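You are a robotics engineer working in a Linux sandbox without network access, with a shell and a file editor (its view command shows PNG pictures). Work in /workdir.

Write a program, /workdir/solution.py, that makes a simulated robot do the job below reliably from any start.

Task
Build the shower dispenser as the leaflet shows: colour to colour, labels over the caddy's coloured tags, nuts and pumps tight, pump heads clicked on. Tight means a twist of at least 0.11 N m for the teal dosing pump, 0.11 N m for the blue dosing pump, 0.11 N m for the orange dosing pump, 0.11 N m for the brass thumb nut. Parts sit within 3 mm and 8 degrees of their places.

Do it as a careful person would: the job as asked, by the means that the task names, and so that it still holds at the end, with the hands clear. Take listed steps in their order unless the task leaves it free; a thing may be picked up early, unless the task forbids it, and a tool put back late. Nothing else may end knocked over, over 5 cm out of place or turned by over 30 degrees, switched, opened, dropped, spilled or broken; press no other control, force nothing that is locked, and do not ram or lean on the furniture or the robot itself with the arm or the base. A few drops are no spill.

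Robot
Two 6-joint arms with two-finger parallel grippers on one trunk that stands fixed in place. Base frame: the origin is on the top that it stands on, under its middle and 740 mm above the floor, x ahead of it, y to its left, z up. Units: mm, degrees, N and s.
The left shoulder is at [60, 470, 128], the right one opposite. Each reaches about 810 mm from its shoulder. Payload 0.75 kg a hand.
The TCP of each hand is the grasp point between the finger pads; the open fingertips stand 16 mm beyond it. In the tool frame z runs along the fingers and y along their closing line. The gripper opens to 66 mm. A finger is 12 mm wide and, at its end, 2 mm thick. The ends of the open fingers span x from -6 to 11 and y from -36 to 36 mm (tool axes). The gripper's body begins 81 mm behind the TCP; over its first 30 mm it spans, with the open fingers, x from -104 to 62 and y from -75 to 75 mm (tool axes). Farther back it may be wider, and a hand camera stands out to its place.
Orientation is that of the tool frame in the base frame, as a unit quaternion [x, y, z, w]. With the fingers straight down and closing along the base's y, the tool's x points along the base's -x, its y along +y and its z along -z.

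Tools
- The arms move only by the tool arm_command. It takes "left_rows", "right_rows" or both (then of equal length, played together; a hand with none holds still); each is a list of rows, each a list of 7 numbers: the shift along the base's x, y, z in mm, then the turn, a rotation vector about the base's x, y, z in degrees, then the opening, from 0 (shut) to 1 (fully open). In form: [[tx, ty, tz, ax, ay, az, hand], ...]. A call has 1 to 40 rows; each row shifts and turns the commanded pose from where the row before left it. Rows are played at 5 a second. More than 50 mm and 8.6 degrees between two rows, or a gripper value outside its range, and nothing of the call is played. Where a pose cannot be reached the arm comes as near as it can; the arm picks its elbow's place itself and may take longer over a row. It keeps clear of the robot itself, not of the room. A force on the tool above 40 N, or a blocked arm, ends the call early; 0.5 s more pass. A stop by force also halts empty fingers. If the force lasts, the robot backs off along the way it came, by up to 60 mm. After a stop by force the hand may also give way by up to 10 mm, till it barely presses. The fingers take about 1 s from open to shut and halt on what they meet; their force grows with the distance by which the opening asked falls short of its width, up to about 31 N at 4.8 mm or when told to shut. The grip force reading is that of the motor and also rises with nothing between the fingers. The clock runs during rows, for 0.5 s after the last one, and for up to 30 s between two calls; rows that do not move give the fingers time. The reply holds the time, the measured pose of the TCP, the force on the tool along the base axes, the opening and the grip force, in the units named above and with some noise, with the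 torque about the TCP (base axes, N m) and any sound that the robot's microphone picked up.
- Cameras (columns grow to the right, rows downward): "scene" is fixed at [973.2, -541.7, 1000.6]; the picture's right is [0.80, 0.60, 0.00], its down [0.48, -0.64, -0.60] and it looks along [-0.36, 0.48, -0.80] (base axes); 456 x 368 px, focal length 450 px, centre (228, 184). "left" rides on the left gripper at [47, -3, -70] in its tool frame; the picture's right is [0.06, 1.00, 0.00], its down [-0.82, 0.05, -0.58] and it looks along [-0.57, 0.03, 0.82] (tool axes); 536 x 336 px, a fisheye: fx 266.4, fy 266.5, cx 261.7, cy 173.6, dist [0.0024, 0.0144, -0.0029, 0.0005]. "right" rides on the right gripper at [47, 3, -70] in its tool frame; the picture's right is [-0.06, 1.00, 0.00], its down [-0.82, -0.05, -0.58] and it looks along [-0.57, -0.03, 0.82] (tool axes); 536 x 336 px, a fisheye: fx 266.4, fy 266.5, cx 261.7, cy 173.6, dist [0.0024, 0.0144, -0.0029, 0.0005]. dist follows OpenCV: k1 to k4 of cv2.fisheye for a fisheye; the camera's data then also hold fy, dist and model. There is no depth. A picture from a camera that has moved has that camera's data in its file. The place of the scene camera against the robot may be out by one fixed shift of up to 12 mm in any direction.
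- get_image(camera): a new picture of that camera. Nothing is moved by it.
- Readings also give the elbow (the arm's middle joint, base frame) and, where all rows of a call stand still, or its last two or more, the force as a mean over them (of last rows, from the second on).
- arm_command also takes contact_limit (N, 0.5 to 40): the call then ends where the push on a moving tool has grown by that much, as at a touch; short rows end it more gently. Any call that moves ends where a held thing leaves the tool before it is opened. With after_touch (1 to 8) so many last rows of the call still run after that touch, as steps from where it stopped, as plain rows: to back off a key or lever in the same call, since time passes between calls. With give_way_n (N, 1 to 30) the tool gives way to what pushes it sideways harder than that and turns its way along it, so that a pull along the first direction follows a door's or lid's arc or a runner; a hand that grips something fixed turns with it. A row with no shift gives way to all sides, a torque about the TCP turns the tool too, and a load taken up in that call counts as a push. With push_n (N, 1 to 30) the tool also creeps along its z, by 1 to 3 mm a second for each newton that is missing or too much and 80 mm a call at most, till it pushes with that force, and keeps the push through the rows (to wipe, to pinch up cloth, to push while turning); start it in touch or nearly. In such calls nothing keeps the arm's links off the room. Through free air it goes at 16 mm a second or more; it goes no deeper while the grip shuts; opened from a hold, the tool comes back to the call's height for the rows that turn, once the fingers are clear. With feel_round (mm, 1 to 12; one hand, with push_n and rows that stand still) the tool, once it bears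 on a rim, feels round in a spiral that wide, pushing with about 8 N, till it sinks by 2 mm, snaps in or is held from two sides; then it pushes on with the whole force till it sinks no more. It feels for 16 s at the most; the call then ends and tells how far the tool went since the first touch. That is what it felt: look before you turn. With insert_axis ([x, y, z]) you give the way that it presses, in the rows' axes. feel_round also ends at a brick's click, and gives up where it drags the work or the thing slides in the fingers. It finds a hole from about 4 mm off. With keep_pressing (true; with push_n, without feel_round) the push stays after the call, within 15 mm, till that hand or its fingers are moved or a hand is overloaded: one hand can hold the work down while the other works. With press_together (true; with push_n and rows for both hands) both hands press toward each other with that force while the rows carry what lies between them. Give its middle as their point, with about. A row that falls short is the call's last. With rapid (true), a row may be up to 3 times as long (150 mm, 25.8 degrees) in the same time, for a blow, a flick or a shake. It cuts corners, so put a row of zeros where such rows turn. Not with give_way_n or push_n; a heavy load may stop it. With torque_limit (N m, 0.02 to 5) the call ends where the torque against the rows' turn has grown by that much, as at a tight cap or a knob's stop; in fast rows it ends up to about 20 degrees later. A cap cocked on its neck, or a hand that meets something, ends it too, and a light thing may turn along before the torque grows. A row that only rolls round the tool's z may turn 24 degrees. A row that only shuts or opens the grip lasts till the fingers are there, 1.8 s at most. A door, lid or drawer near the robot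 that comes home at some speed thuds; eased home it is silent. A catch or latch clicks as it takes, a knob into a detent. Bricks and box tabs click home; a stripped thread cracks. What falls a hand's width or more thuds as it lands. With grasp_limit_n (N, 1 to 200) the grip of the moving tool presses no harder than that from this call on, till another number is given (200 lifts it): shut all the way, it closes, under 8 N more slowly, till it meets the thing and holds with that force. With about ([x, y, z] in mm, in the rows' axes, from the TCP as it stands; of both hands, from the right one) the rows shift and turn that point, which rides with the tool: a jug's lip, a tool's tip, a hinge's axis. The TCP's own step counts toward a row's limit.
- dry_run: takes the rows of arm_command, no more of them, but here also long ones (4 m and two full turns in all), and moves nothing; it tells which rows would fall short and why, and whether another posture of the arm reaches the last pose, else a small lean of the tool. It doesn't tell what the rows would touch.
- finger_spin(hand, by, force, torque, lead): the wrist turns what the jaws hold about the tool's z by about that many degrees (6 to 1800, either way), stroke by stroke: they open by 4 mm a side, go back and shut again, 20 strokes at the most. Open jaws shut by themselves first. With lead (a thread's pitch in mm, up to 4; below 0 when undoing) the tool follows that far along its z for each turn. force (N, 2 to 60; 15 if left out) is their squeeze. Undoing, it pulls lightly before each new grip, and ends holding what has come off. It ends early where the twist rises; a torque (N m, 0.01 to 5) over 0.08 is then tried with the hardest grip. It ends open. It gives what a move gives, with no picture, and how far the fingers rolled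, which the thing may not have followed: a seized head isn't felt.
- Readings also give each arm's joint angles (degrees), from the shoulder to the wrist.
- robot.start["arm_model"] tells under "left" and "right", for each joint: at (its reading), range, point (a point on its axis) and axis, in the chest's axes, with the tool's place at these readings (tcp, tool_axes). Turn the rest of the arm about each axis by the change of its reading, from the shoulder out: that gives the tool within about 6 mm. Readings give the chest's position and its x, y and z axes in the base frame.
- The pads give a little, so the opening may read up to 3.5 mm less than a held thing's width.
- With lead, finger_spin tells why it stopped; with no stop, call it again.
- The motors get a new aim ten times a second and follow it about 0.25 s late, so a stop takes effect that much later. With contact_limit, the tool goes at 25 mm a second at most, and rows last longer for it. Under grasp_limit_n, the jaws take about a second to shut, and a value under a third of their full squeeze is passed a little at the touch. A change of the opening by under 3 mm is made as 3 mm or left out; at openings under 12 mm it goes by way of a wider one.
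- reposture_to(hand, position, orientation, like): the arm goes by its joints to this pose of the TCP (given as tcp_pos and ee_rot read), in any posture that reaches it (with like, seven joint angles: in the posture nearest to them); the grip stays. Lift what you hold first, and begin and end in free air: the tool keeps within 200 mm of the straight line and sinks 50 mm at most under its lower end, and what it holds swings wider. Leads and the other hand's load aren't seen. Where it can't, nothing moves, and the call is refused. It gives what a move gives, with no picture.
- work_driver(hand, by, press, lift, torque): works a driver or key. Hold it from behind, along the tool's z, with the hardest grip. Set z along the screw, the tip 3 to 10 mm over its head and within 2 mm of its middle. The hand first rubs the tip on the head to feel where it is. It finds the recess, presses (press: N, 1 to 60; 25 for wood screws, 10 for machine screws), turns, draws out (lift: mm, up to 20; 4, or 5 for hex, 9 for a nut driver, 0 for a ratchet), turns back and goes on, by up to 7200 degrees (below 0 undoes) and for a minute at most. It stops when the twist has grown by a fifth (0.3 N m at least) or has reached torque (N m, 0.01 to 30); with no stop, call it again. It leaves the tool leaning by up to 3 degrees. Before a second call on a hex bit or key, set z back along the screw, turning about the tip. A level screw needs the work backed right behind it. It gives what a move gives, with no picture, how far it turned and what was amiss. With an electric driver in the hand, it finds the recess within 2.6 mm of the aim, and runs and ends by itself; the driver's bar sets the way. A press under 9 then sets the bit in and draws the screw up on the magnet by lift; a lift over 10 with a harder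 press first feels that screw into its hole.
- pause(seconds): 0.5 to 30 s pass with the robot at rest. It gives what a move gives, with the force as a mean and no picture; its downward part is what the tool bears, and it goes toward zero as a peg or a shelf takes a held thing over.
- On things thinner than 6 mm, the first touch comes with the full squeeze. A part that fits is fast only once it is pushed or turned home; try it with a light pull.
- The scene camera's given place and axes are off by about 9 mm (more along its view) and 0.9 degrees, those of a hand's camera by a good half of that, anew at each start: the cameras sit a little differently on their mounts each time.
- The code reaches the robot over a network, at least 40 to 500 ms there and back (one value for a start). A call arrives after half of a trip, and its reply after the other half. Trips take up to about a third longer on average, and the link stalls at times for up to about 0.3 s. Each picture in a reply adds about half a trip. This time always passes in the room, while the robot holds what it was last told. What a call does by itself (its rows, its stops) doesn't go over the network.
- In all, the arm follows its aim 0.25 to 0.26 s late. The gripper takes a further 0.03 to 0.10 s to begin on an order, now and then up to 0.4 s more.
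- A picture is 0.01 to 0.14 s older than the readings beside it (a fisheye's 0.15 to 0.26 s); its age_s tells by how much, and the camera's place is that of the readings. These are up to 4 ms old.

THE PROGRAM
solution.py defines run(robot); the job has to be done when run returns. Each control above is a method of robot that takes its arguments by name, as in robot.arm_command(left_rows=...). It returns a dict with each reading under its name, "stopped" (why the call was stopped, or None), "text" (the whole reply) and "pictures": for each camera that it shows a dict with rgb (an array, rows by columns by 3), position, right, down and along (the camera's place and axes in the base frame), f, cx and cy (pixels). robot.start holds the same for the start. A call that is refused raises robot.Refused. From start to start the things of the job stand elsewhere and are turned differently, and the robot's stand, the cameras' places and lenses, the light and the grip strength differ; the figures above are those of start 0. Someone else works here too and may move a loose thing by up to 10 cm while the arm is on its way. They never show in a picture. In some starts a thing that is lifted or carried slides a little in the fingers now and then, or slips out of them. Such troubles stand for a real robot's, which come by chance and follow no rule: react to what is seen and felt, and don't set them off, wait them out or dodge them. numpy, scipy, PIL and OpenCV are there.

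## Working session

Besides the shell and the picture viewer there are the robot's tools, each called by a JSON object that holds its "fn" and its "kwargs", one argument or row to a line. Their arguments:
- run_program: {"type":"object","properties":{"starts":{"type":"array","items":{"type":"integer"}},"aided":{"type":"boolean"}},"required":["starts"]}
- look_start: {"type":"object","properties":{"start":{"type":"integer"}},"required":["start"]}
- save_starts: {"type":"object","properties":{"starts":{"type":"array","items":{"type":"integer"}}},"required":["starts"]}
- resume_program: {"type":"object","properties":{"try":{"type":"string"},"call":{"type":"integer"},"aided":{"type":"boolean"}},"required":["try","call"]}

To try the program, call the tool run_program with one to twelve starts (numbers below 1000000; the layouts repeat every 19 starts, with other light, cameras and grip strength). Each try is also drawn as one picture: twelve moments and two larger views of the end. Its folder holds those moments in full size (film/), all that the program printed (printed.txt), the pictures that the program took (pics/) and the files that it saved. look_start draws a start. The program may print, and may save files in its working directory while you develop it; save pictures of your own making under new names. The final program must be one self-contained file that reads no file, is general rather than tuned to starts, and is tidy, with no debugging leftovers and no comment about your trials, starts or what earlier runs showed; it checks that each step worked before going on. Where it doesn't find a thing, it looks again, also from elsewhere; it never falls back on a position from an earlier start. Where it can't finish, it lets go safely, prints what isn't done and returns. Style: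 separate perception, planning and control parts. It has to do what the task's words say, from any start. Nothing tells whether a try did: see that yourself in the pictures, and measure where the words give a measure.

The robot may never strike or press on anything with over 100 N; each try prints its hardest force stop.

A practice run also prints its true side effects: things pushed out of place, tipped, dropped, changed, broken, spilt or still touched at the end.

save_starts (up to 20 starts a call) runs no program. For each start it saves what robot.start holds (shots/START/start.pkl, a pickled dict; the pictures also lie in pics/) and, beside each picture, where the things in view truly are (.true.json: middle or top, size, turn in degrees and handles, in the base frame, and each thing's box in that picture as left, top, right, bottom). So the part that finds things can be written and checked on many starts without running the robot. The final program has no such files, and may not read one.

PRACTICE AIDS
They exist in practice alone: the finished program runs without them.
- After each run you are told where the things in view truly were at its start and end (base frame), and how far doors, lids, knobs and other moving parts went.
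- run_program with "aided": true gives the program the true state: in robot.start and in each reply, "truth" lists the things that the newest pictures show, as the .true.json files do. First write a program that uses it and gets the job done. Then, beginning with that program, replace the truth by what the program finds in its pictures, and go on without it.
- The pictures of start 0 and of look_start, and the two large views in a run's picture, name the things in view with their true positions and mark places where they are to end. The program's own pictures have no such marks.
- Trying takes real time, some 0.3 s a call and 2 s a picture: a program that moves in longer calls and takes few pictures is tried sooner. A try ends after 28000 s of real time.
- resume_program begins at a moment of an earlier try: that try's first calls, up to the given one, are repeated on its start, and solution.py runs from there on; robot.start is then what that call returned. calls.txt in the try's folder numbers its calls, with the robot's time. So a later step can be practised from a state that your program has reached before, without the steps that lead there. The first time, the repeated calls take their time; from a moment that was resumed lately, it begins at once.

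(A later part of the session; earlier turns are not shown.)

```bash
cd /workdir/dev; cat grasp.py; cat room.py
```

```text
from plan import *
# ======================================================================================
# Planning: grasps and places
# ======================================================================================

STAND_OFF, SET_DOWN_RISE = 55.0, 25.0

# The tool's pose in the part's frame, and the part's width there.
Grasp = collections.namedtuple("Grasp", "G width")
# Who takes a part and how, the opening to come with, and the shifts that draw it clear.
Hold = collections.namedtuple("Hold", "arm grasp opening way_out")


def backed(T, distance):
    return T @ pose(p=-distance * Z)


def grasps(kind, T, floor):
    """(cost, grasp) for the ways in which the fingers can hold a part that lies at T."""
    for grip in kind.grips:
        tool = T @ grip.G
        tilt, roll = math.degrees(math.acos(np.clip(-tool[2, 2], -1, 1))), math.degrees(math.asin(min(abs(tool[2, 1]), 1)))
        if tilt > 75 or roll > 35:
            continue
        back = 0.0
        for frame, lowest, opening in ((grip.G, grip.lowest, grip.width), (tool, floor + 2.5, grip.width + 9)):
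            fingers = moved(frame, finger_spheres(round(opening)))
            back = max(back, (lowest - (fingers[:, 2] - fingers[:, 3]).min()) / max(-frame[2, 2], 0.05))
        if back <= 11:
            yield grip.cost + (tilt / 20) ** 2 + (roll / 10) ** 2 + (back / 6) ** 3, Grasp(backed(grip.G, back), grip.width)


def access(arm, room, T, width):
    """The cost of coming to a grasp, or leaving it, along the fingers, and the opening to do it with."""
    def tightness(opening):
        q = arm.model.rough_joints(T)
        if room.arm_gap(arm.side, q, T, opening) < 0.3:
            return NEVER, opening
        gap = min(room.hand_gap(shifted(backed(T, back), 5 * Z), opening) for back in (0, 15, 35, STAND_OFF))
        return (NEVER if gap < 2 else 3 * max(0.0, min(6.5, (opening - width) / 2 - 1) - gap)), opening

    extra = 0.5 * reach_cost(arm, backed(T, STAND_OFF))
    return cheapest([(extra + cost, min(width + margin, FULL_OPENING)) for cost, margin in ((0, 16), (6, 9))], tightness)


def way_out(arm, room, T, grasp, shape):
    """The cost of drawing a grasped part clear of its surroundings till it can go straight up, and the shifts."""
    load = moved(inv(grasp.G), shape_spheres(shape))

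    def gap(shift):
        return min(room.hand_gap(shifted(T, shift), grasp.width), room.gap(moved(shifted(T, shift), load)))

    def scraping(way):
        corners, start, gone = [np.zeros(3), *way, way[-1] + 100 * Z], gap(np.zeros(3)), 0.0
        for a, b in zip(corners, corners[1:]):
            count = 1 + int(length(b - a) / 12)
            for shift in np.linspace(a, b, count + 1)[1:]:
                gone += length(b - a) / count
                if gap(shift) < min(start + 0.15 * gone, 5) - 1:
                    return NEVER, way
        return 0.5 * max(reach_cost(arm, shifted(T, shift)) for shift in way), way

    behind = azimuth(-T[:3, 2]) if T[2, 2] > -0.98 else azimuth(SHOULDER[arm.side] - T[:3, 3])
    ways = [(0, [22 * Z])] + [(4 + far / 15 + abs(turn) / 30 + 20 / up, [up * Z, up * Z + far * rz(behind + turn) @ X])
                              for far in (35, 70, 110) for turn in (0, -40, 40, -90, 90) for up in (22, 8)]
    return cheapest(ways, scraping)


def best_target(arm, world, part, grasp, targets, rise):
    """The cost of the best of some target poses for a part that is held like this and let down from that
    height, and that pose."""
    room, eye = Room(world.placed(part)), grasp.G @ arm.model.mount()
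    ahead = apply(inv(eye), -rise * Z)
    blind = 40 * bool(upright(targets[0]) and abs(ahead[1]) > 0.62 * ahead[2])
    blind += max(0.0, 42 - np.abs(eye[:2, 3]).max()) / 3 if part.kind is BOTTLE else 0

    def crowding(T):
        tool = T @ grasp.G
        cost = access(arm, room, tool, grasp.width)[0]
        if cost < NEVER:
            gap = min(room.hand_gap(shifted(tool, up * Z), grasp.width) for up in np.linspace(10, rise, 4))
            cost += NEVER if gap < 3 else 2 * max(0.0, 10 - gap)
        return cost, T

    tools = np.array(targets) @ grasp.G
    return cheapest(zip(blind + reach_cost(arm, tools) + 0.5 * reach_cost(arm, pose(p=rise * Z) @ tools), targets), crowding)


def holds(arms, world, part, lift=None, keep_out=(), count=1000):
    """(cost, hold) for the ways to take a part from where it lies, the best first. With lift, it is to go straight
    up by that much."""
    around, with_part = Room([*world.placed(part), *keep_out]), Room([*world.placed(), *keep_out])

    def taking(option):
        arm, grasp = option
        coming, opening = access(arm, with_part, part.T @ grasp.G, grasp.width)
        if lift is None and coming < NEVER:
            leaving, way = way_out(arm, around, part.T @ grasp.G, grasp, part.shape)
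        else:
            leaving, way = 0.5 * reach_cost(arm, shifted(part.T @ grasp.G, (lift or 0) * Z)), [(lift or 0) * Z]
        return coming + leaving, Hold(arm, grasp, opening, way)

    return ranked([(cost + reach_cost(arm, part.T @ grasp.G), (arm, grasp))
                   for cost, grasp in grasps(part.kind, part.T, world.floor(part.heart())) for arm in arms], taking, count)


def plan_transfer(world, part, choices, targets, rise):
    """The best of some holds for taking a part to one of the targets, as (cost, (hold, target))."""
    def placing(hold):
        cost, target = best_target(hold.arm, world, part, hold.grasp, targets, rise)
        return cost, (hold, target)

    return cheapest(choices, placing)


def free_places(world, part, rest, keep_out):
    """Poses in which a part can rest like this on the bare table, well clear of everything."""
    room, spheres = Room(world.placed(part) + keep_out, -NEVER), shape_spheres(part.shape)
    poses = (world.resting(part.kind, rest, (x, y), heading) for x in range(300, 601, 50)
             for y in range(-540, 541, 45) if room.gap(np.array([(x, y, 10, 25.0)])) > 20 for heading in range(0, 360, 30))
    return [T for T in poses if room.gap(moved(T, spheres)) > 20 and apply(T, spheres[:, :3])[:, 0].max() < 650]


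def distinct(options, key):
    """Of some (cost, option) pairs, the cheapest for each value of key(option)."""
    return list({key(option): (cost, option) for cost, option in sorted(options, key=lambda pair: -pair[0])}.values())


def plan_staging(arms, world, part, choices, targets, rise, keep_out):
    """The best way to set a part down on the table, so that it can be taken on from there to one of the targets
    with another grasp, as (cost, (hold, resting pose))."""
    places = np.array(free_places(world, part, part.kind.rests[0], keep_out))

    def attitude(option):
        return option[0].side, option[1].width, *np.round(5 * (places[0] @ option[1].G)[2, :3])

    def placing(option):
        return best_target(option[0], world, part, option[1], targets, rise)[0], option

    def least(options):
        return np.min([np.full(len(places), NEVER)] + [cost + reach_cost(o[0], places @ o[1].G) for cost, o in options], axis=0)

    def both_ways(k):
        room = Room(world.placed(part) + keep_out + [(part.shape, places[k])])
        onward = cheapest([(cost + reach_cost(arm, places[k] @ grasp.G), (arm, room, places[k] @ grasp.G, grasp.width))
                           for cost, (arm, grasp) in seconds], lambda option: access(*option))[0]
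        cost, plan = plan_transfer(world, part, firsts, [places[k]], SET_DOWN_RISE) if onward < NEVER else (NEVER, None)
        return cost + onward - bound[k], plan

    options = [(cost, (arm, grasp)) for cost, grasp in grasps(part.kind, places[0], 0) for arm in arms]
    firsts = distinct(choices, attitude)
    seconds = distinct(ranked(options if part.kind.period else distinct(options, attitude), placing), attitude)
    bound = least(firsts) + least(seconds)
    far = np.linalg.norm(places[:, :2, 3] - part.T[:2, 3], axis=1)
    return cheapest(sorted(zip(bound + far / 60, range(len(places))))[:80], both_ways)


def alike(T, period):
    """The poses that serve as well as T."""
    return [T @ pose(rz(turn)) for turn in range(0, 360, period or 15)]


def screwing_pose(point, heading):
    return pose(rz(heading) @ ry(180), point)


def screwing_cost(arm, point):
    """The cost of holding the tool straight down at a point, and a little over it."""
    heading = azimuth(point - SHOULDER[arm.side])
    return sum(reach_cost(arm, screwing_pose(point + up * Z, heading)) for up in (0, 18))


def footprint_gaps(T, things):
    """How far each thing is from the footprint of the caddy at T."""
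    base = Shape(5)
    base.boxes = np.array([[0, 0, 0, 133, 39.5, 400, 0]])
    room = Room([(base, T)])
    return [room.distances(apply(t.T, t.shape.points)).min() for t in things]


def working_cost(arms, T):
    """The cost of reaching straight down to every screw and, less needful, to the pump heads, with the caddy at T."""
    def cost(x, height):
        return min(screwing_cost(arm, apply(T, (x, 0, height))) for arm in arms)

    return sum(cost(x, NECK_TOP + 8) for x in SOCKETS + STUDS) + sum(min(cost(x, NECK_TOP + 45), 40) / 2 for x in SOCKETS)


def caddy_places(arms, world):
    """(cost, pose, parts in the way) for places of the caddy at which the arms reach straight down to every screw."""
    fixed = [t for t in [world.leaflet] + world.trays if t.T is not None]
    loose = [t for t in world.things(world.caddy, *fixed) if t.seat is None]
    here, yaw, places = world.caddy.T, azimuth(world.caddy.T[:, 0]), []
    parts_side = np.sign(np.mean([t.T[1, 3] for t in world.pumps + world.heads if t.T is not None]))
    square = 90 + 180 * round((yaw - 90) / 180)
    for x, y, turn in itertools.product(range(330, 451, 8), range(-64, 65, 8), (0, -8, 8, -16, 16)):
        T = pose(rz(square + turn), (x, y, 0))
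        cost = working_cost(arms, T)
        if cost < NEVER:
            gaps = footprint_gaps(T, fixed)
            cost += sum(NEVER if gap < 8 else max(0, 25 - gap) for gap in gaps)
        if cost < NEVER:
            way = [stepped(here, s * step_between(here, T)) for s in (0.33, 0.66)]
            on_the_way = np.min([footprint_gaps(P, fixed + loose) for P in way], axis=0)
            blocking = [t for t, passing, near in zip(loose, on_the_way[len(fixed):], footprint_gaps(T, loose))
                        if passing < 12 or near < 30]
            if on_the_way[:len(fixed)].min(initial=NEVER) > 6:
                cost += 12 * len(blocking) - 0.35 * min(parts_side * y, 36) + 0.15 * abs(square + turn - yaw)
                places.append((cost, T, blocking))
    return sorted(places, key=lambda place: place[0])


def hemmed_in(arms, world, place):
    """The loose parts that will be much harder to take once the caddy stands built at that place."""
    def cost(part, keep_out):
        return min([cost for cost, _ in holds(arms, world, part, None, keep_out, 1)], default=NEVER)

    near = [part for part in world.pumps + world.heads + world.nuts
            if part.T is not None and part.seat is None and footprint_gaps(place, [part])[0] < 150]
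    return [part for part in near if cost(part, world.built_at(place)) > cost(part, ()) + 20]
from things import *
# ======================================================================================
# Clearance
# ======================================================================================

BODY = np.array(
    [(x, y, -103, 22) for x in (-23, 23) for y in (-53, -27, 0, 27, 53)]
    + [(x, y, -84, 3) for x in (-42, 0, 42) for y in (-72, -36, 36, 72)]
    + [(47, 0, -76, 18), (42, 0, -105, 22), (0, 0, -145, 45), (0, 0, -200, 48), (-55, 0, -103, 22)]
    + [(-82, y, z, 22) for y in (-6, 6) for z in (-103, -120)] + [(-100, y, -85, 4) for y in (-21, 21)], float)


@functools.lru_cache(None)
def finger_spheres(opening):
    """Small spheres (centre and radius, tool frame) over the surface of the fingers."""
    spheres = []
    for z in (15.5, 10, 4, -4, -14, -26, -40, -55, -70):
        x0, x1, y0, y1 = (np.interp(-z, -FINGER[:, 0], FINGER[:, k]) for k in (1, 2, 3, 4))
        radius = np.interp(z, (-70, 0, 16), (4, 1, 0.5))
        spheres += [(x, sign * (opening / 2 + y), z, radius) for sign in (-1, 1) for x in np.linspace(x0 - 1, x1 + 1, 3)
                    for y in (y0 + radius, y1)]
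    return np.array(spheres)


@functools.lru_cache(None)
def shape_spheres(shape):
    _, first = np.unique(np.round(shape.points / 9), axis=0, return_index=True)
    return np.c_[shape.points[first], np.ones(len(first))]


def moved(T, spheres):
    return np.c_[apply(T, spheres[:, :3]), spheres[:, 3]]


class Room:
    """The table and some placed shapes, to keep clear of."""

    FAR = 25.0

    def __init__(self, placed, table=0.0):
        boxes = np.array([box for shape, _ in placed for box in shape.boxes]).reshape(-1, 7)
        frames = np.array([T for shape, T in placed for _ in shape.boxes]).reshape(-1, 4, 4)
        self.axes = frames[:, :3, :3]
        self.centres = (self.axes @ boxes[:, :3, None])[..., 0] + frames[:, :3, 3]
        self.half, self.corner, self.table = boxes[:, 3:6], boxes[:, 6:], table

    def distances(self, points, near=slice(None)):
        """Distance of each point (columns) from each box (rows)."""
        out = np.abs((points - self.centres[near, None]) @ self.axes[near]) - self.half[near, None]
        corner = self.corner[near]
        a, b = out[..., 0] + corner, out[..., 1] + corner
        flat = np.hypot(np.maximum(a, 0), np.maximum(b, 0)) + np.minimum(np.maximum(a, b), 0) - corner
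        return np.hypot(np.maximum(flat, 0), np.maximum(out[..., 2], 0)) + np.minimum(np.maximum(flat, out[..., 2]), 0)

    def gap(self, spheres):
        points, radii = spheres[:, :3], spheres[:, 3]
        middle = points.mean(0)
        near = self.distances(middle[None])[:, 0] < (np.linalg.norm(points - middle, axis=1) + radii).max() + self.FAR
        least = min(self.FAR, (points[:, 2] - radii).min() - self.table)
        return min(least, (self.distances(points, near) - radii).min()) if near.any() else least

    def hand_gap(self, T, opening):
        return min(self.gap(moved(T, finger_spheres(round(opening)))), self.gap(moved(T, BODY)) - 3)

    def arm_gap(self, side, q, T, opening):
        """Clearance of the hand and the forearm, from the room and from each other."""
        elbow, wrist = chain(side, q)[2][2:4]
        forearm = np.c_[np.linspace(wrist, elbow, 7), np.full(7, 42.0)]
        block = np.linalg.norm(forearm[1:, :3] - apply(T, (-82, 0, -120)), axis=1).min() - 60
        return min(self.hand_gap(T, opening), self.gap(forearm), block)
```

```bash
cd /workdir/dev; cat eyes.py
```

```text
from calib import *
# ======================================================================================
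# Perception: finding things
# ======================================================================================

CELL = 4.0
TABLE = np.stack(np.meshgrid(np.arange(200, 800, CELL), np.arange(-720, 720, CELL), indexing="ij"), -1)


def in_the_way(view, others, point, radius):
    """Those of the placed shapes that may hide something within radius of the point, in the camera's frame."""
    back = inv(view.camera)
    ray, near = apply(back, point), []
    for shape, T in others:
        middle = apply(back @ T, shape.middle)
        if length(middle - ray * np.clip(middle @ ray / (ray @ ray), 0, 1)) < shape.radius + radius:
            near.append((shape, back @ T))
    return near


def in_plain_sight(view, points, others):
    seen = view.sees(view.pixels_of(points))
    local = apply(inv(view.camera), points)
    for shape, T in in_the_way(view, others, points.mean(0), np.ptp(points, axis=0).max()):
        seen &= ~shape.hides(inv(T)[:3, 3], apply(inv(T), local))
    return seen


def best_views(views, point, radius, others, count):
    """The views that show most of what lies round a point, and show it largest."""
    points = point + radius * np.array([(0, 0, 0), X, -X, Y, -Y, 0.5 * Z])
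    worth = [in_plain_sight(v, points, others).mean() ** 2 * v.focal[0] / (length(v.camera[:3, 3] - point) + 150)
             for v in views]
    return [views[k] for k in np.argsort(worth)[::-1][:count] if worth[k] > 0]


def search(views, shape, poses, shifts, step, others):
    """The best of the poses, each moved by each shift, with its agreement with the pictures (up to 1)."""
    total, count = np.zeros((2, len(poses), len(shifts)))
    for view in views:
        back = inv(view.camera)
        hiding = in_the_way(view, others, apply(poses[0], shape.middle), shape.radius)
        for k, T in enumerate(poses):
            t, c = match_shifts(view, shape, back @ T, shifts @ back[:3, :3].T, step, hiding)
            total[k] += t
            count[k] += c
    scores = total / (count + 0.25)
    k, j = np.unravel_index(scores.argmax(), scores.shape)
    return shifted(poses[k], shifts[j]), scores[k, j]


def level_shifts(reach, step):
    return np.array([(a, b, 0) for a in grid(reach, step) for b in grid(reach, step)])


def turn_step(shape, step):
    return math.degrees(1.5 * step / shape.radius)


def turned(T, yaw, pivot):
    """A pose turned about the upright through a point of its own."""
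    return pose(rz(yaw) @ T[:3, :3], apply(T, pivot)) @ pose(p=-pivot)


def narrow(views, shape, T, reach, turn, others):
    """Searches round a pose on the level, in ever finer steps."""
    step = max(reach / 6, 1.5)
    while True:
        poses = [turned(T, yaw, shape.middle) for yaw in grid(turn, turn_step(shape, step))]
        T, score = search(views, shape, poses, level_shifts(reach, step), step, others)
        if step <= 2.5:
            return T, score
        reach, turn, step = 1.2 * step, min(turn, turn_step(shape, step)), step / 2.5


def sightings(views, shape, T, sigma, slack, others, good=0.45):
    """Fits the shape, which is within slack of the pose T, to each picture that shows enough of it."""
    found = []
    for view in views:
        middle = apply(T, shape.middle)
        spread = np.clip(slack * view.focal[0] / length(view.camera[:3, 3] - middle), 1.5, 7)
        seen = sight(view, shape, inv(view.camera) @ T, sigma, spread, in_the_way(view, others, middle, shape.radius))
        if seen and seen.quality > good and seen.count >= 20:
            found.append(seen)
    return found


def rest_sigma(kind, T):
    """How far a resting thing's pose may be from a guess, as a twist in its own frame."""
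    if not upright(T) or kind is BAR:
        return np.r_[np.abs(T[:3, :3].T) @ (5, 5, 2), (3, 1, 3) if kind is BAR else (6, 6, 1)]
    return np.array([5, 5, 0.7, 0.3, 0.3, 6 if kind.period else 0.1])


def open_table(view, others, height):
    """Where over the table, at that height, none of the placed shapes stands in the camera's way."""
    mask, eye = np.ones(TABLE.shape[:2], np.uint8), view.camera[:3, 3]
    for corners in (apply(T, outline) for shape, T in others for outline in shape.outlines):
        if corners[:, 2].max() > height + 10:
            rays = np.c_[corners[:, :2], corners[:, 2].clip(height, eye[2] - 20)] - eye
            shadow = eye[:2] + rays[:, :2] * (height - eye[2]) / rays[:, 2:]
            cells = np.round((shadow - TABLE[0, 0]) / CELL).astype(np.int32)
            cv2.fillConvexPoly(mask, cv2.convexHull(cells[:, ::-1].copy()), 0)
    return mask


def spots(views, thing, others):
    """Places on the table that stand out in a part's colour, the most striking first."""
    points = np.dstack([TABLE, np.full(TABLE.shape[:2], thing.kind.rests[0].height + 2.0)]).astype(np.float32)
    size, total, count = thing.kind.bulk / 6, 0.0, 0.0
    for view in views:
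        local = apply(inv(view.camera), points).astype(np.float32)
        pixels = view.project(local)
        seen = view.sees(pixels).astype(np.float32)
        level = seen * sample(cv2.GaussianBlur(view.painted(thing.paint), (0, 0), 1), pixels)
        near, wide = (cv2.GaussianBlur(level, (0, 0), s) / (cv2.GaussianBlur(seen, (0, 0), s) + 0.01)
                      for s in (size, 4 * size))
        weight = seen * np.minimum(view.focal[0] / np.linalg.norm(local, axis=2), 1) ** 2
        weight *= open_table(view, others, points[0, 0, 2])
        total, count = total + weight * np.sqrt(np.maximum(near - wide, 0)), count + weight
    score = cv2.GaussianBlur((total / (count + 0.1)).astype(np.float32), (0, 0), 1)
    peaks = np.argwhere((score == cv2.dilate(score, np.ones((9, 9)))) & (score > 0.15))
    return [points[i, j].astype(float) for i, j in sorted(peaks, key=lambda p: -score[tuple(p)])]


def face_picture(view, T, middle, width, height, others):
    """An upright patch that faces the -y of the pose T, as a view shows it: its colours, where it is in plain sight,
    and the view's pixels to the millimetre across it."""
    points = apply(T, np.stack(np.meshgrid(grid(width / 2, 1.5), [0], grid(height / 2, 1.5)), -1)[0] + middle)
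    ray = view.camera[:3, 3] - apply(T, middle)
    facing = -unit(ray) @ T[:3, 1]
    seen = np.zeros(points.shape[:2], bool)
    if facing > 0.15:
        seen = in_plain_sight(view, points.reshape(-1, 3), others).reshape(seen.shape)
    return sample(view.rgb, view.pixels_of(points)), seen, facing * view.focal[0] / length(ray)


def print_evidence(colours, seen, resolution):
    """How strongly a face's picture shows print (above 0) or a plain surface (below 0)."""
    mask = cv2.erode(seen.astype(np.uint8), np.ones((5, 5), np.uint8)).astype(np.float32)
    if mask.mean() < 0.4:
        return 0.0
    fine, coarse = (cv2.GaussianBlur(np.log(colours + 12) * mask[..., None], (0, 0), s)
                    / (cv2.GaussianBlur(mask, (0, 0), s)[..., None] + 1e-6) for s in (1, 4))
    detail = np.percentile(np.abs(fine - coarse)[mask > 0].max(1), 70)
    return float(np.clip(3 * math.log(detail / 0.055 + 1e-6), -2, 2)) * min(1.0, resolution / 0.3)


class Eyes:
    """Takes pictures, keeps the models of arms and cameras true, and tells the world where things are."""

    def __init__(self, robot, world, arms):
        self.robot, self.world, self.arms = robot, world, arms
        self.scene = SceneModel()
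        self.groups = []

    def view(self, picture, arm=None):
        view = View(picture)
        view.model = arm.model if arm else self.scene
        if arm:
            view.joints = (arm.q + joints_near(arm.side, view.given @ inv(arm.model.given_mount), arm.q)) / 2
            view.weight, view.opening = weight_torques(arm.side, view.joints), arm.width
        else:
            view.doubt = (2.0, 0.1)
        self.place(view)
        return view

    def take(self, arm=None):
        time.sleep(0.2)
        name = arm.side if arm else "scene"
        return self.view(self.robot.get_image(camera=name)["pictures"][name], arm)

    def place(self, view):
        """Sets a view's camera by its model, and blanks out the hand's own fingers."""
        view.camera = view.model.camera(view)
        if view.model is not self.scene:
            view.fingers = finger_shape(round(view.opening, 1))
            view.blank(apply(inv(view.model.mount()), np.array(view.fingers.outlines)))

    def recalibrate(self, views):
        poses = calibrate([arm.model for arm in self.arms] + [self.scene], self.groups)
        self.groups = [(T, sigma, seen) for T, (_, sigma, seen) in zip(poses, self.groups)]
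        for view in views:
            self.place(view)
        return poses

    def learn_fingers(self, views):
        """Finds where each hand's camera sits against its fingers."""
        shifts = np.array(list(itertools.product(grid(12, 2), grid(12, 2), grid(15, 3))))
        for arm in self.arms:
            found, guess = [], inv(arm.model.mount())
            for view in (v.unblanked() for v in views if v.model is arm.model and len(found) < 4):
                scores = match_shifts(view, view.fingers, guess, shifts @ guess[:3, :3].T, 2)[0]
                start = guess @ pose(p=shifts[scores.argmax()])
                seen = sight(view, view.fingers, guess, (8, 8, 12, 0.5, 0.5, 0.8), 5, start=start)
                found += [seen] if seen and seen.quality > 0.7 else []
            self.groups.append((None, np.ones(6), found))
        self.recalibrate(views)

    def learn_arms(self, views):
        """Calibrates arms and cameras on pictures of the caddy, which stands on the table; tells whether enough of them served."""
        caddy, found = self.world.caddy, {}
        self.groups.append(None)
        for reach, view in itertools.product((45, 8), views):
            if best_views([view], caddy.heart(), 60, [], 1):
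                T, _ = narrow([view], caddy.shape, caddy.T, reach, reach / 4.5, [])
                seen = sightings([view], caddy.shape, T, (8, 8, 12, 4, 4, 4), 8 if reach > 10 else 3, [], 0.55)
                if seen and seen[0].count > 80:
                    found[id(view)] = seen[0]
                    self.groups[-1] = (caddy.T, np.array([30, 30, 0.1, 0.02, 0.02, 5]), list(found.values()))
                    caddy.T = levelled(self.recalibrate(views)[-1])
        if not found:
            self.groups.pop()
        note("arms", [sum(s.view.model is arm.model and s.misfit < 6 for s in found.values()) for arm in self.arms])  #D
        return all(sum(s.view.model is arm.model and s.misfit < 6 for s in found.values()) >= 2 for arm in self.arms)

    def learn_from_parts(self, views):
        """Carries the calibration on over the table, with the things that were found there."""
        found = [t for t in self.world.things(self.world.caddy, self.world.leaflet) if t.seen]
        self.groups += [(t.T, rest_sigma(t.kind, t.T) * (3, 3, 1, 1, 1, 1) if upright(t.T) else rest_sigma(t.kind, t.T), t.seen)
                        for t in found]
        for thing, T in zip([self.world.caddy] + found, self.recalibrate(views)[-len(found) - 1:]):
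            thing.T = T

    def fit(self, thing, T, views, slack=3.0):
        """Fits a loose thing near the pose T: its pose, the sightings, and how well the pictures bear it out."""
        others, sigma = self.world.placed(thing), rest_sigma(thing.kind, T)
        views = best_views(views, apply(T, thing.kind.heart), thing.kind.bulk, others, 5)
        guess, seen = T, []
        for width in (slack, 1.0):
            seen = sightings(views, thing.shape, T, sigma, width, others)
            T = fuse(guess, sigma, seen)
        proof = search(views[:3], thing.shape, [T], np.zeros((1, 3)), 1.5, others)[1] if seen else 0.0
        return T, seen, proof

    def leads(self, thing, views, seeds, reach):
        """The best fit of a loose thing round each promising seed, in any way that it can lie."""
        kind, others = thing.kind, self.world.placed(thing)
        step, rough, fits = min(reach / 2.6, 0.25 * kind.bulk + 2.5, 14), [], []
        for seed in seeds:
            heart = apply(self.world.resting(kind, kind.rests[0], seed, 0), kind.heart)
            near = best_views(views, heart, max(reach / 2, kind.bulk), others, 3)
            for rest in kind.rests if near else ():
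                headings = np.linspace(0, rest.period, 1 + int(rest.period / turn_step(thing.shape, step)), endpoint=False)
                poses = [self.world.resting(kind, rest, seed, heading) for heading in headings]
                T, score = search(near, thing.shape, poses, level_shifts(reach, step), step, others)
                rough.append((score * rest.odds, T, near, rest))
        rough.sort(key=lambda lead: -lead[0])
        for _, T, near, rest in (lead for lead in rough[:7] if lead[0] > 0.5 * rough[0][0]):
            T, _ = narrow(near, thing.shape, T, 1.2 * step, turn_step(thing.shape, step), others)
            T, seen, proof = self.fit(thing, T, views)
            fits.append((proof * rest.odds, T, seen))
        return fits

    def find(self, things, views, seeds=None, reach=None):
        """Searches the pictures for loose things, round the seeds or wherever their colours show, and gives each
        place to the thing that fits it best. Things that are not found are left without a pose."""
        fits = []
        for thing in things:
            thing.T, thing.proof = None, 0.0
        for thing in things:
            starts = seeds
            if seeds is None:
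                starts = spots(views, thing, self.world.placed())
                starts = [p for p in starts if not self.world.taken(p, 0.4 * thing.kind.bulk)][:7]
                if self.world.bar.seat is not None:
                    starts += [apply(self.world.bar.T, (x, y, 15)) for x in grid(120, 20) for y in (-9, 9)]
            fits += [(*fit, thing) for fit in self.leads(thing, views, starts, reach or 0.9 * thing.kind.bulk)]
        for proof, T, seen, thing in sorted(fits, key=lambda fit: -fit[0]):
            heart = apply(T, thing.kind.heart)
            if thing.T is None and proof > 0.2 and not (thing.kind in PART_KINDS and self.world.taken(heart, 0.4 * thing.kind.bulk)):
                thing.T, thing.seen, thing.proof = T, seen, proof

    def read_tags(self, views):
        """Turns the caddy's frame so that the tags are on its -y, and notes each colour's socket, if they show."""
        world, options = self.world, []
        for T in (world.caddy.T, world.caddy.T @ pose(rz(180))):
            levels = []
            for x in SOCKETS:
                faces = [face_picture(view, T, TAG + x * X, 34, 8, world.placed(world.caddy)) for view in views]
                colours = np.concatenate([colours[seen] for colours, seen, _ in faces])
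                weights = np.concatenate([np.full(seen.sum(), resolution ** 2) for _, seen, resolution in faces])
                levels.append({c: paintness(c, colours) @ weights / (weights.sum() + 5) for c in COLOURS})
            options += [([level[c] for level, c in zip(levels, order)], T, order) for order in itertools.permutations(COLOURS)]
        options.sort(key=lambda option: -sum(option[0]))
        levels, T, order = options[0]
        if min(levels) > 0.12 and sum(levels) - sum(options[1][0]) > 0.3:
            world.caddy.T, world.socket = T, dict(zip(order, SOCKETS))

    def label_evidence(self, bottle, T, views):
        others = self.world.placed(bottle)
        return sum(print_evidence(*face_picture(view, T, LABEL, 26, 72, others)) for view in views)

    def read_label(self, bottle, views):
        """Turns a bottle's frame so that its label is on its -y. Returns the poses of the faces that are in doubt."""
        faces = [bottle.T @ pose(rz(90 * k)) for k in range(4)]
        evidence = np.array([self.label_evidence(bottle, T, views) for T in faces])
        order = np.argsort(-evidence)
        bottle.T = faces[order[0]]
        doubtful = [faces[k] for k in order if evidence[k] > evidence[order[0]] - 1.6]
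        return doubtful if len(doubtful) > 1 else []

    def refit(self, thing, shape, guess, sigma, views, reach, turn):
        """The pose of a shape that has moved by no more than reach and turn from a guess, and its proof."""
        others = self.world.placed(thing, *(self.world.fitted() if thing is self.world.caddy else ()))
        T, _ = narrow(views, shape, guess, reach, turn, others)
        guess = guess if reach < 10 else T
        for slack in (2.5, 1.0):
            seen = sightings(views, shape, T, sigma, slack, others)
            T = fuse(guess, sigma, seen)
        self.proof = search(views, shape, [T], np.zeros((1, 3)), 1.5, others)[1] if seen else 0.0  #D
        return T, search(views, shape, [T], np.zeros((1, 3)), 1.5, others)[1] if seen else 0.0

    def check(self, thing, views, least=0.25):
        """Whether a loose thing is still where it was thought to be; its pose is set to what these views show."""
        turn = math.degrees(8 / thing.shape.radius) if thing.kind.period or not upright(thing.T) else 0
        T, proof = self.refit(thing, thing.shape, thing.T, rest_sigma(thing.kind, thing.T), views, 8, turn)
        if proof > least:
            thing.T = T
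        return proof > least

    def check_fitted(self, part, views):
        """Whether a part is still upright near its place on the caddy; its pose is set to what these views show."""
        T, proof = self.refit(part, part.shape, part.T, (3, 3, 1.5, 0.3, 0.3, 4 if part.kind.period else 0.1), views, 8, 0)
        if proof > 0.25:
            part.T = pose(rz(azimuth(T[:, 0])), T[:3, 3])
        return proof > 0.25

    def check_caddy(self, views, reaches=(8,)):
        """Follows the caddy, with all that is fitted to it, in case it has been shifted; tells whether it shows."""
        world, whole = self.world, self.world.assembly()
        fits = [self.refit(world.caddy, whole, levelled(world.caddy.T), (6, 6, 1.2, 0.2, 0.2, 3), views, reach, reach / 3)
                for reach in reaches]
        T, proof = max(fits, key=lambda fit: fit[1])
        self.proof = proof  #D
        if proof > 0.22:
            world.put_caddy(T)
        return proof > 0.22

    def anchor(self, views):
        """Sets each view's camera by the caddy in its picture, so that parts can be measured against the caddy."""
        world, whole = self.world, self.world.assembly()
        for view in views:
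            for seen in sightings([view], whole, world.caddy.T, (2, 2, 2, 0.4, 0.4, 0.4), 2.5,
                                  world.placed(world.caddy, *world.fitted())):
                view.camera = world.caddy.T @ inv(seen.fitted)

    def measure(self, part, views):
        """The pose of a part that was put on the caddy about as part.T, but may be higher, lower or askew; None if
        it is not there."""
        others, fits = self.world.placed(part), []
        shifts = np.array(list(itertools.product(grid(4.5, 1.5), grid(4.5, 1.5), np.arange(-7.5, 22, 1.5))))
        leans = [ry(4), ry(-4)] if part.kind is BAR else [rot(11 * rz(heading) @ X) for heading in range(0, 360, 45)]
        for turns, odds in (([rz(yaw) for yaw in ((0, -12, 12) if part.kind is HEAD else (0,))], 1.0), (leans, 0.85)):
            T = guess = search(views, part.shape, [part.T @ pose(R) for R in turns], shifts, 1.5, others)[0]
            sigma = (3, 3, 3, 4, 4, 8 if part.kind.period else 0.1)
            for slack in (2.5, 1.0):
                seen = sightings(views, part.shape, T, sigma, slack, others)
                T = fuse(guess, sigma, seen)
            fits += [(odds * search(views, part.shape, [T], np.zeros((1, 3)), 1.5, others)[1], T)] if seen else []
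        proof, T = max(fits + [(0.22, None)], key=lambda fit: fit[0])
        self.proof = proof  #D
        return T

    def check_load(self, arm, view, trust=1.0):
        """Whether the hand's camera sees its load. arm.grip is set to how the load lies in the fingers, unless the old
        one, with that much trust, fits as well. A tilt hardly shows, so a part that stood upright is taken to have
        kept its attitude unless it has plainly slid."""
        part, tool, bare = arm.load, inv(arm.model.mount()), view.unblanked()
        fingers, pads = [(view.fingers, tool)], pose(p=(PAD_MIDDLE, 0, 5))

        def scores(T, shifts):
            total, count = match_shifts(bare, part.shape, T, shifts, 1.5, fingers)
            return total / (count + 0.1)

        def fitted(grip, reach, swing, pitch):
            sigma = spread_about(inv(grip) @ pads, (4, 0.5, 4, 0.25, pitch, 1.5 if pitch > 1 else 0.25))
            sigma += np.diag([0, 0, 0, 0, 0, 1.5 ** 2])
            shifts = np.array([(a, 0, b) for a in grid(reach, 1.5) for b in grid(reach, 1.5)]) @ tool[:3, :3].T
            poses = [tool @ pads @ pose(ry(a)) @ inv(pads) @ grip for a in grid(swing, turn_step(part.shape, 2))]
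            rough = np.array([scores(T, shifts) for T in poses])
            k, j = np.unravel_index(rough.argmax(), rough.shape)
            start = shifted(poses[k], shifts[j])
            seen = sight(bare, part.shape, start if reach > 10 else tool @ grip, sigma, 5, fingers, start)
            if seen is None:
                return 0.0, None
            return scores(seen.fitted, np.zeros((1, 3)))[0] * min(1.0, seen.quality / 0.6), inv(tool) @ seen.fitted

        proof, grip = fitted(arm.taken.grip, 4.5, *((0, 0.25) if arm.taken.level else (6, 6)))
        kept = trust * scores(tool @ arm.grip, np.zeros((1, 3)))[0]
        self.proof = (proof, kept)  #D
        if max(proof, kept) < 0.5:
            slid, elsewhere = fitted(arm.taken.grip, 15, 36, 6)
            self.proof += (slid,)  #D
            if 0.68 * slid > max(proof, kept, 0.18):
                proof, grip, arm.taken = slid, elsewhere, arm.taken._replace(grip=elsewhere, level=False)
                note("SLID", self.proof)  #D
        if proof > max(kept, 0.18):
            arm.grip = grip
        part.T = arm.tool() @ arm.grip
        return max(proof, kept) > 0.18
```

```bash
cd /workdir/dev; cat things.py; cat spy.py m_a.py build.py
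```

```text
from shapes import *
# The caddy's frame has x along its length and the tags towards -y; labels and nozzles also face their part's -y.

COLOURS = ("teal", "blue", "orange")
SOCKETS, STUDS = (-66.7, 0.0, 66.7), (-118.9, 118.9)
SOCKET_WIDTH, SOCKET_FLOOR, SOCKET_TOP = 55.2, 8.0, 27.3
BAR_SEAT, BAR_TOP, STUD_TOP, NECK_TOP = 110.0, 116.0, 128.0, 130.0
TUBE_LENGTH, STEM_TOP, TRAY_FLOOR = 86.2, 38.4, 4.0
TAG, LABEL = np.array([0, -SOCKET_WIDTH / 2, 17.5]), np.array([0, -24, 55.0])


def caddy_shape(_):
    s, wall = Shape(5), 3.0
    s.prism(rectangle(265.8, 78.6), 0, SOCKET_FLOOR, "grey", foot=False)
    for x in SOCKETS:
        for sign in (-1, 1):
            out = sign * (SOCKET_WIDTH - wall) / 2
            s.prism(rectangle(SOCKET_WIDTH, wall, 0, (x, out)), SOCKET_FLOOR, SOCKET_TOP, None)
            s.prism(rectangle(wall, SOCKET_WIDTH, 0, (x + out, 0)), SOCKET_FLOOR, SOCKET_TOP, None)
        for size, sign in ((SOCKET_WIDTH, 1), (SOCKET_WIDTH - 2 * wall, -1)):
            corners = rectangle(size, size, 0, (x, 0))
            for a, b in zip(corners, np.roll(corners, -1, 0)):
                face = sign * unit(np.cross(np.r_[b - a, 0], Z))
                s.edge(np.r_[a, SOCKET_TOP], np.r_[b, SOCKET_TOP], Z, face, "dark")
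                s.edge(np.r_[a, SOCKET_FLOOR], np.r_[b, SOCKET_FLOOR], face, -Z, "dark")
    for x in STUDS:
        s.lathe([(5.55, SOCKET_FLOOR), (5.55, BAR_SEAT)], "metal", (x, 0), foot=False)
        s.lathe([(2.3, BAR_SEAT), (2.3, STUD_TOP)], "metal", (x, 0), foot=False)
    return s.done()


def bottle_shape(paint):
    s = Shape(4)
    s.loft([(rectangle(44.2, 44.2, 6.7), 0), (rectangle(48, 48, 8.6), 1.9), (rectangle(48, 48, 8.6), 96),
            (rectangle(42.4, 42.4, 8.6), 100)], paint, corner=8.6)
    s.lathe([(12, 100), (12, 122)], paint, foot=False)
    s.ring(at_height(circle(8.5), 122), Z, "dark")
    return s.done()


def bar_shape(paint):
    s = Shape(5)
    s.prism(rectangle(263.5, 44), 0, 6, None)
    s.ring(at_height(rectangle(263.5, 44), 6), Z, paint)
    for x in SOCKETS:
        s.ring(at_height(circle(13.8, (x, 0), 24), 6), Z, paint, hole=True)
    for x in STUDS:
        s.ring(at_height(circle(4, (x, 0), 12), 6), Z, paint, hole=True)
    return s.done()


def nut_shape(paint):
    s = Shape(2.5)
    s.lathe([(11.4, 0), (12.8, 1.4), (12.8, 14.5), (11.3, 16)], paint)
    return s.done()


def pump_shape(paint):
    s = Shape(3)
    s.lathe([(16.2, 0), (16.2, 17.2), (14.8, 18.6)], paint)
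    s.lathe([(5.9, 18.6), (5.9, 29.7)], "white", foot=False)
    s.lathe([(3.4, 29.7), (3.4, STEM_TOP)], "white", foot=False)
    s.lathe([(2.15, -20.9), (6.4, -16.6), (6.4, 0)], "white", foot=False, top=False)
    s.lathe([(2.15, -TUBE_LENGTH), (2.15, -20.9)], "white", top=False)
    return s.done()


def head_shape(paint):
    s = Shape(2.5)
    s.lathe([(11.5, 0), (11.5, 16.3), (9.8, 18)], paint)
    s.prism(rectangle(7.3, 22.7, 0, (0, -20.35)), 11.2, 15.7, paint)
    return s.done()


def tray_shape(depth, rack):
    s, width, rim = Shape(10), 237.0, 4.0
    s.prism(rectangle(width, depth, 10), 0, 12.7, "grey", solid=False)
    s.prism(rectangle(width, depth), 0, TRAY_FLOOR, None)
    for sign in (-1, 1):
        s.prism(rectangle(width, rim, 0, (0, sign * (depth - rim) / 2)), 0, 13, None)
        s.prism(rectangle(rim, depth, 0, (sign * (width - rim) / 2, 0)), 0, 13, None)
        if rack:
            s.prism(rectangle(rim, 40, 0, (sign * 98, 95)), 0, 93, None)
    if rack:
        s.prism(rectangle(200, 40, 0, (0, 95)), 93, 97, "grey")
    return s.done()


def leaflet_shape(_):
    s, width, foot, top = Shape(12), 427.0, np.array([-93.0, 0.0]), np.array([57.0, 266.0])
    board = np.array([(-width / 2, *foot), (width / 2, *foot), (width / 2, *top), (-width / 2, *top)])
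    face = unit(np.cross(board[1] - board[0], board[2] - board[1]))
    for a, b, paint in zip(board, np.roll(board, -1, 0), ("grey", "grey", "white", "grey")):
        s.edge(a, b, face, unit(np.cross(b - a, face)), paint, drawn=True)
    for k in range(14):
        (y, z), back = foot + (top - foot) * k / 14, 100.0
        s.prism(rectangle(width, back - y, 0, (0, (back + y) / 2)), z, z + top[1] / 14, None)
    s.solids = s.solids[::3]
    return s.done()


PAD_MIDDLE, FINGERTIP = 2.0, np.array([3.5, 0, 16])
FINGER = np.array([
    # z, then from and to along x, then from and to along y, counted from the pad's face
    (15.4, -1.5, 8.6, 0, 1.6), (-25.6, -15.5, 16.7, 3, 20), (-45, -24, 29, 4, 33), (-81, -36, 29, 8, 50)])


@functools.lru_cache(None)
def finger_shape(opening):
    """The fingers in the tool's frame, with the edges that the hand's own camera sees against the room."""
    s = Shape(3)
    for sign in (-1, 1):
        sections = [(rectangle(x1 - x0, y1 - y0, 0, ((x0 + x1) / 2, sign * (opening + y0 + y1) / 2)), z)
                    for z, x0, x1, y0, y1 in FINGER[::-1]]
        for pair in zip(sections, sections[1:]):
            s.loft(pair, None)
        for a, b, out in (((9, 2.3, 13.8), (16.3, 19.3, -24), 1), ((7.1, 0, 15.4), (0, 0, 15.4), -1),
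                          ((-2.1, 0.15, 13.4), (-17.3, 3.74, -35.6), -1)):
            a, b = ((np.array(p) + Y * opening / 2) * (1, sign, 1) for p in (a, b))
            s.edge(a, b, -Z, out * sign * Y, "dark", drawn=True)
    return s.done()


# ======================================================================================
# The things of the job
# ======================================================================================


# A way to lie: the turn from upright, the height of the heart, the period of the outline's heading, and how likely it is.
Rest = collections.namedtuple("Rest", "turn height period odds")
# A way to take a thing: the tool's pose in its frame, its width there, the lowest place for the fingertips, and a cost.
Grip = collections.namedtuple("Grip", "G width lowest cost")
UPRIGHT, LYING, ALL_ROUND = np.eye(3), ry(-90), range(0, 360, 15)


def across(height, width, headings, lowest, cost=0, aside=0.0):
    """Grips that close across a thing's axis, with these headings of the tool and at any lean."""
    return [Grip(pose(rz(heading) @ ry(180 + lean), (0, aside, height)) @ pose(p=-PAD_MIDDLE * X), width,
                 lowest if abs(lean) <= 90 else -NEVER, cost + min(abs(lean) / 25, 3) ** 2)
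            for heading in headings for lean in range(-150, 151, 10)]


def by_the_rim(height, width, radius, cost):
    """Grips that close along a thing's axis, with the fingertips that far from it."""
    return [Grip(pose(rz(heading) @ rx(side), height * Z) @ pose(p=-FINGERTIP - radius * Z), width, -NEVER, cost)
            for heading in range(0, 360, 4) for side in (90, -90)]


class Kind:
    """What the things of one sort share. The heart is the middle of the main body and bulk its radius; period is the
    turn about z after which a part serves equally well, 0 for a round one."""

    def __init__(self, build, heart, bulk, period, rests, grips=()):
        self.build, self.heart, self.bulk, self.period = build, heart * Z, bulk, period
        self.rests, self.grips = [Rest(*rest) for rest in rests], grips


CADDY = Kind(caddy_shape, 20, 40, 180, [(UPRIGHT, 20, 180, 1)],
             [grip._replace(G=shifted(grip.G, x * X), cost=grip.cost + abs(x))
              for x in SOCKETS for grip in across(22, SOCKET_WIDTH, (0, 180), 11)])
LEAFLET = Kind(leaflet_shape, 130, 90, 360, [(UPRIGHT, 130, 360, 1)])
PARTS_TRAY = Kind(lambda _: tray_shape(266, True), 12, 90, 360, [(UPRIGHT, 12, 360, 1)])
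BOTTLE_TRAY = Kind(lambda _: tray_shape(278, False), 12, 90, 180, [(UPRIGHT, 12, 180, 1)])
BOTTLE = Kind(bottle_shape, 55, 26, 360, [(UPRIGHT, 55, 90, 1), (LYING, 24, 360, 0.9)],
              across(115, 24, ALL_ROUND, 102.5) + across(84, 48, range(0, 360, 90), 60, 8))
BAR = Kind(bar_shape, 3, 22, 180, [(UPRIGHT, 15, 180, 1), (UPRIGHT, 3, 180, 0.9)],
           across(3, 44, (0, 180), -5) + across(5, 44, (0, 180), 1.2, 25))
NUT = Kind(nut_shape, 8, 12, 0, [(UPRIGHT, 8, 0, 1), (LYING, 12.8, 180, 0.8)], across(10, 25.6, ALL_ROUND, 2.5))
PUMP = Kind(pump_shape, 9, 15, 0,
            [(ry(-88), 16.5, 360, 1)] + [(ry(tilt - 90), z, 360, 0.9) for tilt, z in ((14, 26), (20, 18), (-10, 17))],
            across(9.5, 32.4, ALL_ROUND, -3) + by_the_rim(9.3, 18.6, 8.5, 20) + across(-11.5, 12.8, ALL_ROUND, -NEVER, 16)
            + across(32, 9, ALL_ROUND, -NEVER, 35) + across(-40, 4.3, ALL_ROUND, -NEVER, 30)
            + across(-72, 4.3, ALL_ROUND, -NEVER, 40))
HEAD = Kind(head_shape, 9, 11, 360,
            [(UPRIGHT, 9, 360, 1), (rx(180), 9, 360, 0.8)] + [(LYING @ rz(roll), 11.5, 360, 0.8) for roll in (-14, 194)],
            across(11.5, 23, [side + off for side in (90, 270) for off in range(-30, 31, 15)], 3)
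            + across(13.5, 43.2, (0, 180), 3, 22, -10.1))
PART_KINDS = (BOTTLE, BAR, NUT, PUMP, HEAD)


class Thing:
    """A thing, where it was last seen (T) and, once it is fitted, where it sits in the caddy's frame (seat)."""

    def __init__(self, name, kind, paint=None):
        self.name, self.kind, self.paint, self.shape = name, kind, paint, kind.build(paint)
        self.T = self.seat = None
        self.proof, self.seen = 0.0, []
        self.label_read = self.clicked = self.done = self.needs_regrasp = False
        self.turned, self.setbacks = 0.0, 0

    def heart(self):
        return apply(self.T, self.kind.heart)


class World:
    def __init__(self):
        self.caddy, self.leaflet = Thing("caddy", CADDY), Thing("leaflet", LEAFLET)
        self.trays = [Thing("parts tray", PARTS_TRAY), Thing("bottle tray", BOTTLE_TRAY)]
        self.bottles = [Thing(f"{c} bottle", BOTTLE, c) for c in COLOURS]
        self.bar = Thing("locking bar", BAR, "metal")
        self.nuts = [Thing(f"{which} nut", NUT, "brass") for which in ("first", "second")]
        self.pumps = [Thing(f"{c} pump", PUMP, c) for c in COLOURS]
        self.heads = [Thing(f"{c} pump head", HEAD, c) for c in COLOURS]
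        self.parts = self.bottles + [self.bar] + self.pumps + self.heads + self.nuts
        self.socket = {}

    def things(self, *without):
        every = [self.caddy, self.leaflet] + self.trays + self.parts
        return [t for t in every if t.T is not None and t not in without]

    def placed(self, *without):
        return [(t.shape, t.T) for t in self.things(*without)]

    def fitted(self):
        return [t for t in self.parts if t.seat is not None]

    def assembly(self):
        """The shape of the caddy with all that is fitted to it."""
        whole = Shape(5)
        whole.add(self.caddy.shape, np.zeros(3))
        for part in self.fitted():
            whole.add(part.shape, part.seat)
        return whole.done()

    def built_at(self, T):
        """The placed shapes of a caddy that stands at T with the bottles and the bar on it."""
        return [(self.caddy.shape, T), (self.bar.shape, T @ pose(p=BAR_SEAT * Z))] + [
            (bottle.shape, T @ pose(p=(x, 0, SOCKET_FLOOR))) for bottle, x in zip(self.bottles, SOCKETS)]

    def put_caddy(self, T):
        self.caddy.T = T
        for part in self.fitted():
            part.T = T @ pose(p=part.seat)

    def floor(self, point):
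        """The height of what lies under a point: the table, a tray, the caddy's base or the fitted bar."""
        surfaces = [(tray, TRAY_FLOOR) for tray in self.trays] + [(self.caddy, SOCKET_FLOOR)]
        surfaces += [(self.bar, BAR_TOP)] * bool(self.bar.seat is not None and point[2] > BAR_TOP)
        return max([0.0] + [height for t, height in surfaces if t.T is not None
                            and np.all(np.abs(apply(inv(t.T), point)[:2]) < t.shape.boxes[0, 3:5])])

    def resting(self, kind, rest, point, heading):
        """The pose of a thing that lies in this way with its heart over the point."""
        floor = self.floor(np.r_[point, 0][:3]) if kind in PART_KINDS else 0.0
        return pose(rz(heading) @ rest.turn, (point[0], point[1], floor + rest.height)) @ pose(p=-kind.heart)

    def taken(self, point, margin):
        """Whether a point lies in the main body of a part that has been found."""
        return any(np.all(np.abs(apply(inv(t.T), point) - t.shape.boxes[0, :3]) < t.shape.boxes[0, 3:6] + margin)
                   for t in self.parts if t.T is not None)
from job import *
cv2.setNumThreads(1)
import pickle, traceback, os
np.set_printoptions(precision=1,suppress=True,linewidth=220)
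SPY=[]
def note(*a):
    def f(x):
        if isinstance(x,(float,np.floating)): return f'{x:.2f}'
        if isinstance(x,np.ndarray): return '['+' '.join(f'{v:.1f}' for v in x.ravel())+']'
        if isinstance(x,tuple): return '('+' '.join(f(v) for v in x)+')'
        return str(x)
    if SPY:
        with open('log.txt','a') as o: print(f'#{SPY[0].n()}',*map(f,a),file=o)
    else: print(*map(f,a))
import builtins; builtins.note=note
class Spy:
    """Records every call for offline replay."""
    def __init__(s, robot, base=0): s.robot=robot; s.start=robot.start; s.Refused=robot.Refused; s.calls=[('start',{},robot.start)]; s.base=base; s.job=None; s.snaps={}; SPY[:]=[s]
    def n(s): return s.base+len(s.calls)-1
    def __getattr__(s, name):
        if name.startswith('__'): raise AttributeError(name)
        def call(**kw):
            r=getattr(s.robot,name)(**kw); s.calls.append((name,kw,r))
            if name=='get_image' and s.job and kw['camera']!='scene': s.snaps[s.n()]=pickle.dumps(state(s.job))
            return r
        return call
    def save(s): pickle.dump(s.calls,open('calls.pkl','wb')); pickle.dump(s.snaps,open('snaps.pkl','wb'))
    def truth(s,word):
        for _,_,r in s.calls[::-1]:
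            T=[t for t in r.get('truth') or [] if word in t['name']]
            if T: return [(t['name'].split()[0],t['centre'],t['yaw'],t['tilt']) for t in T]
def everything(w): return [w.caddy,w.leaflet]+w.trays+w.parts
def state(j):
    w=j.world
    return dict(things=[{k:v for k,v in t.__dict__.items() if k not in ('kind','shape','seen')} for t in everything(w)],socket=w.socket,scene=j.eyes.scene.errors,
        arms=[dict(mount=a.model.given_mount,errors=a.model.errors,slack=a.slack,strain=a.strain,opening=a.opening,grip=a.grip,taken=a.taken and tuple(a.taken),load=a.load and a.load.name,q=a.q,width=a.width) for a in j.arms])
def checkpoint(j,tag):
    pickle.dump(state(j),open(f'ck_{j.robot.n()}.pkl','wb')); note('CHECKPOINT',tag,'t',[c[2]['time'] for c in j.robot.calls if 'time' in c[2]][-1],'cpu',round(time.process_time()))
def restore(robot,S):
    j=Job.__new__(Job); j.robot=robot; j.world=w=World(); j.views=[]; j.sweeps=0; j.arms=[]
    for t,d in zip(everything(w),S['things']): t.__dict__.update(d)
    w.socket=S['socket']
    for side,d in zip(SIDES,S['arms']):
        a=Arm.__new__(Arm); a.robot=robot; a.side=side; a.model=ArmModel(side,d['mount']); a.model.errors=d['errors']
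        a.strain=d.get('strain',np.zeros(6)); a.taken=Taken(*d['taken']) if d.get('taken') else d['grip'] is not None and Taken(d['grip'],False,d['width']) or None; a.heard=''; a.force=np.zeros(3); a.slack,a.opening,a.grip,a.q,a.width=d['slack'],d['opening'],d['grip'],d['q'],d['width']; a.load=([t for t in everything(w) if t.name==d['load']]+[None])[0]; j.arms.append(a)
    j.eyes=Eyes(robot,w,j.arms); j.eyes.scene.errors=S['scene']
    return j
def begin(robot,ck=None):
    j=Job(Spy(robot)) if ck is None else restore(Spy(robot,ck[1]),pickle.load(open(f'/workdir/runs/{ck[0]}/ck_{ck[1]}.pkl','rb')))
    j.robot.job=j
    return j

def rel(j,word,fresh=True):
    """truth of things in the true caddy frame"""
    if fresh: j.robot.get_image(camera='scene')
    c=j.robot.truth('caddy')[0]; C=pose(rz(c[2]),(c[1][0],c[1][1],0))
    if C[:3,0]@j.world.caddy.T[:3,0]<0: C=C@pose(rz(180))
    return ' | '.join(f"{n} {apply(inv(C),p).round(1)} yaw {wrap(y-azimuth(C[:,0])):.1f} tilt {t}" for n,p,y,t in j.robot.truth(word) or [] if length(apply(inv(C),p)[:2]/(140,45))<1)+f' || caddy {np.round(c[1][:2],1)} {c[2]}'
builtins.rel=rel

TRUE={'locking bar':'locking bar','first nut':'brass thumb nut','second nut':'brass thumb nut','caddy':'dispenser caddy'}
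for c in COLOURS: TRUE.update({c+' bottle':c+' pump bottle',c+' pump':c+' dosing pump',c+' pump head':c+' pump head'})
CENTRE={PUMP:(0,0,-23.8),HEAD:(0,-10.3,9),BOTTLE:(0,0,61),BAR:(0,0,3),NUT:(0,0,8),CADDY:(0,0,64)}
def tru(j,part):
    """true origin of a part in the true caddy frame (as if upright), from the newest truth"""
    if not j.robot.start.get('truth'): return ''
    j.robot.get_image(camera='scene')
    c=j.robot.truth('caddy'); T=j.robot.truth(TRUE[part.name])
    if not c or not T: return '|| ?'
    c=c[0]; C=pose(rz(c[2]),(c[1][0],c[1][1],0))
    if C[:3,0]@j.world.caddy.T[:3,0]<0: C=C@pose(rz(180))
    n,p,y,t=min(T,key=lambda t:length(np.array(t[1])-part.heart()) if part.T is not None else 0)
    l=apply(inv(C),p)
    if length(l[:2]/(140,45))>1: return f'|| true {p} yaw {y} tilt {t}'
    return f"|| true {(l-CENTRE[part.kind]).round(1)} yaw {wrap(y-azimuth(C[:,0])):.0f} tilt {t} caddy {c[1][:2]} {c[2]}"
builtins.tru=tru; builtins.checkpoint=checkpoint
from spy import *
def run(robot):
    j=begin(robot)
    try:
        try: j.build(); note('DONE')
        except Exception: note(traceback.format_exc()); print(traceback.format_exc()[-400:])
        j.finish()
        if robot.start.get('truth'):
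            for p in j.world.parts: note('end',p.name,tru(j,p) if p.T is not None else None)
    finally: j.robot.save()
import re, sys
out = []
for f in sys.argv[1:]:
    src = open('/workdir/dev/' + f).read()
    names = [g[:-3] for g in sys.argv[1:]]
    src = '\n'.join(l for l in src.split('\n') if not re.match(r'from (%s) import \*' % '|'.join(names), l))
    out.append(src.strip('\n'))
open('/workdir/solution.py', 'w').write('\n\n\n'.join(out) + '\n')
```

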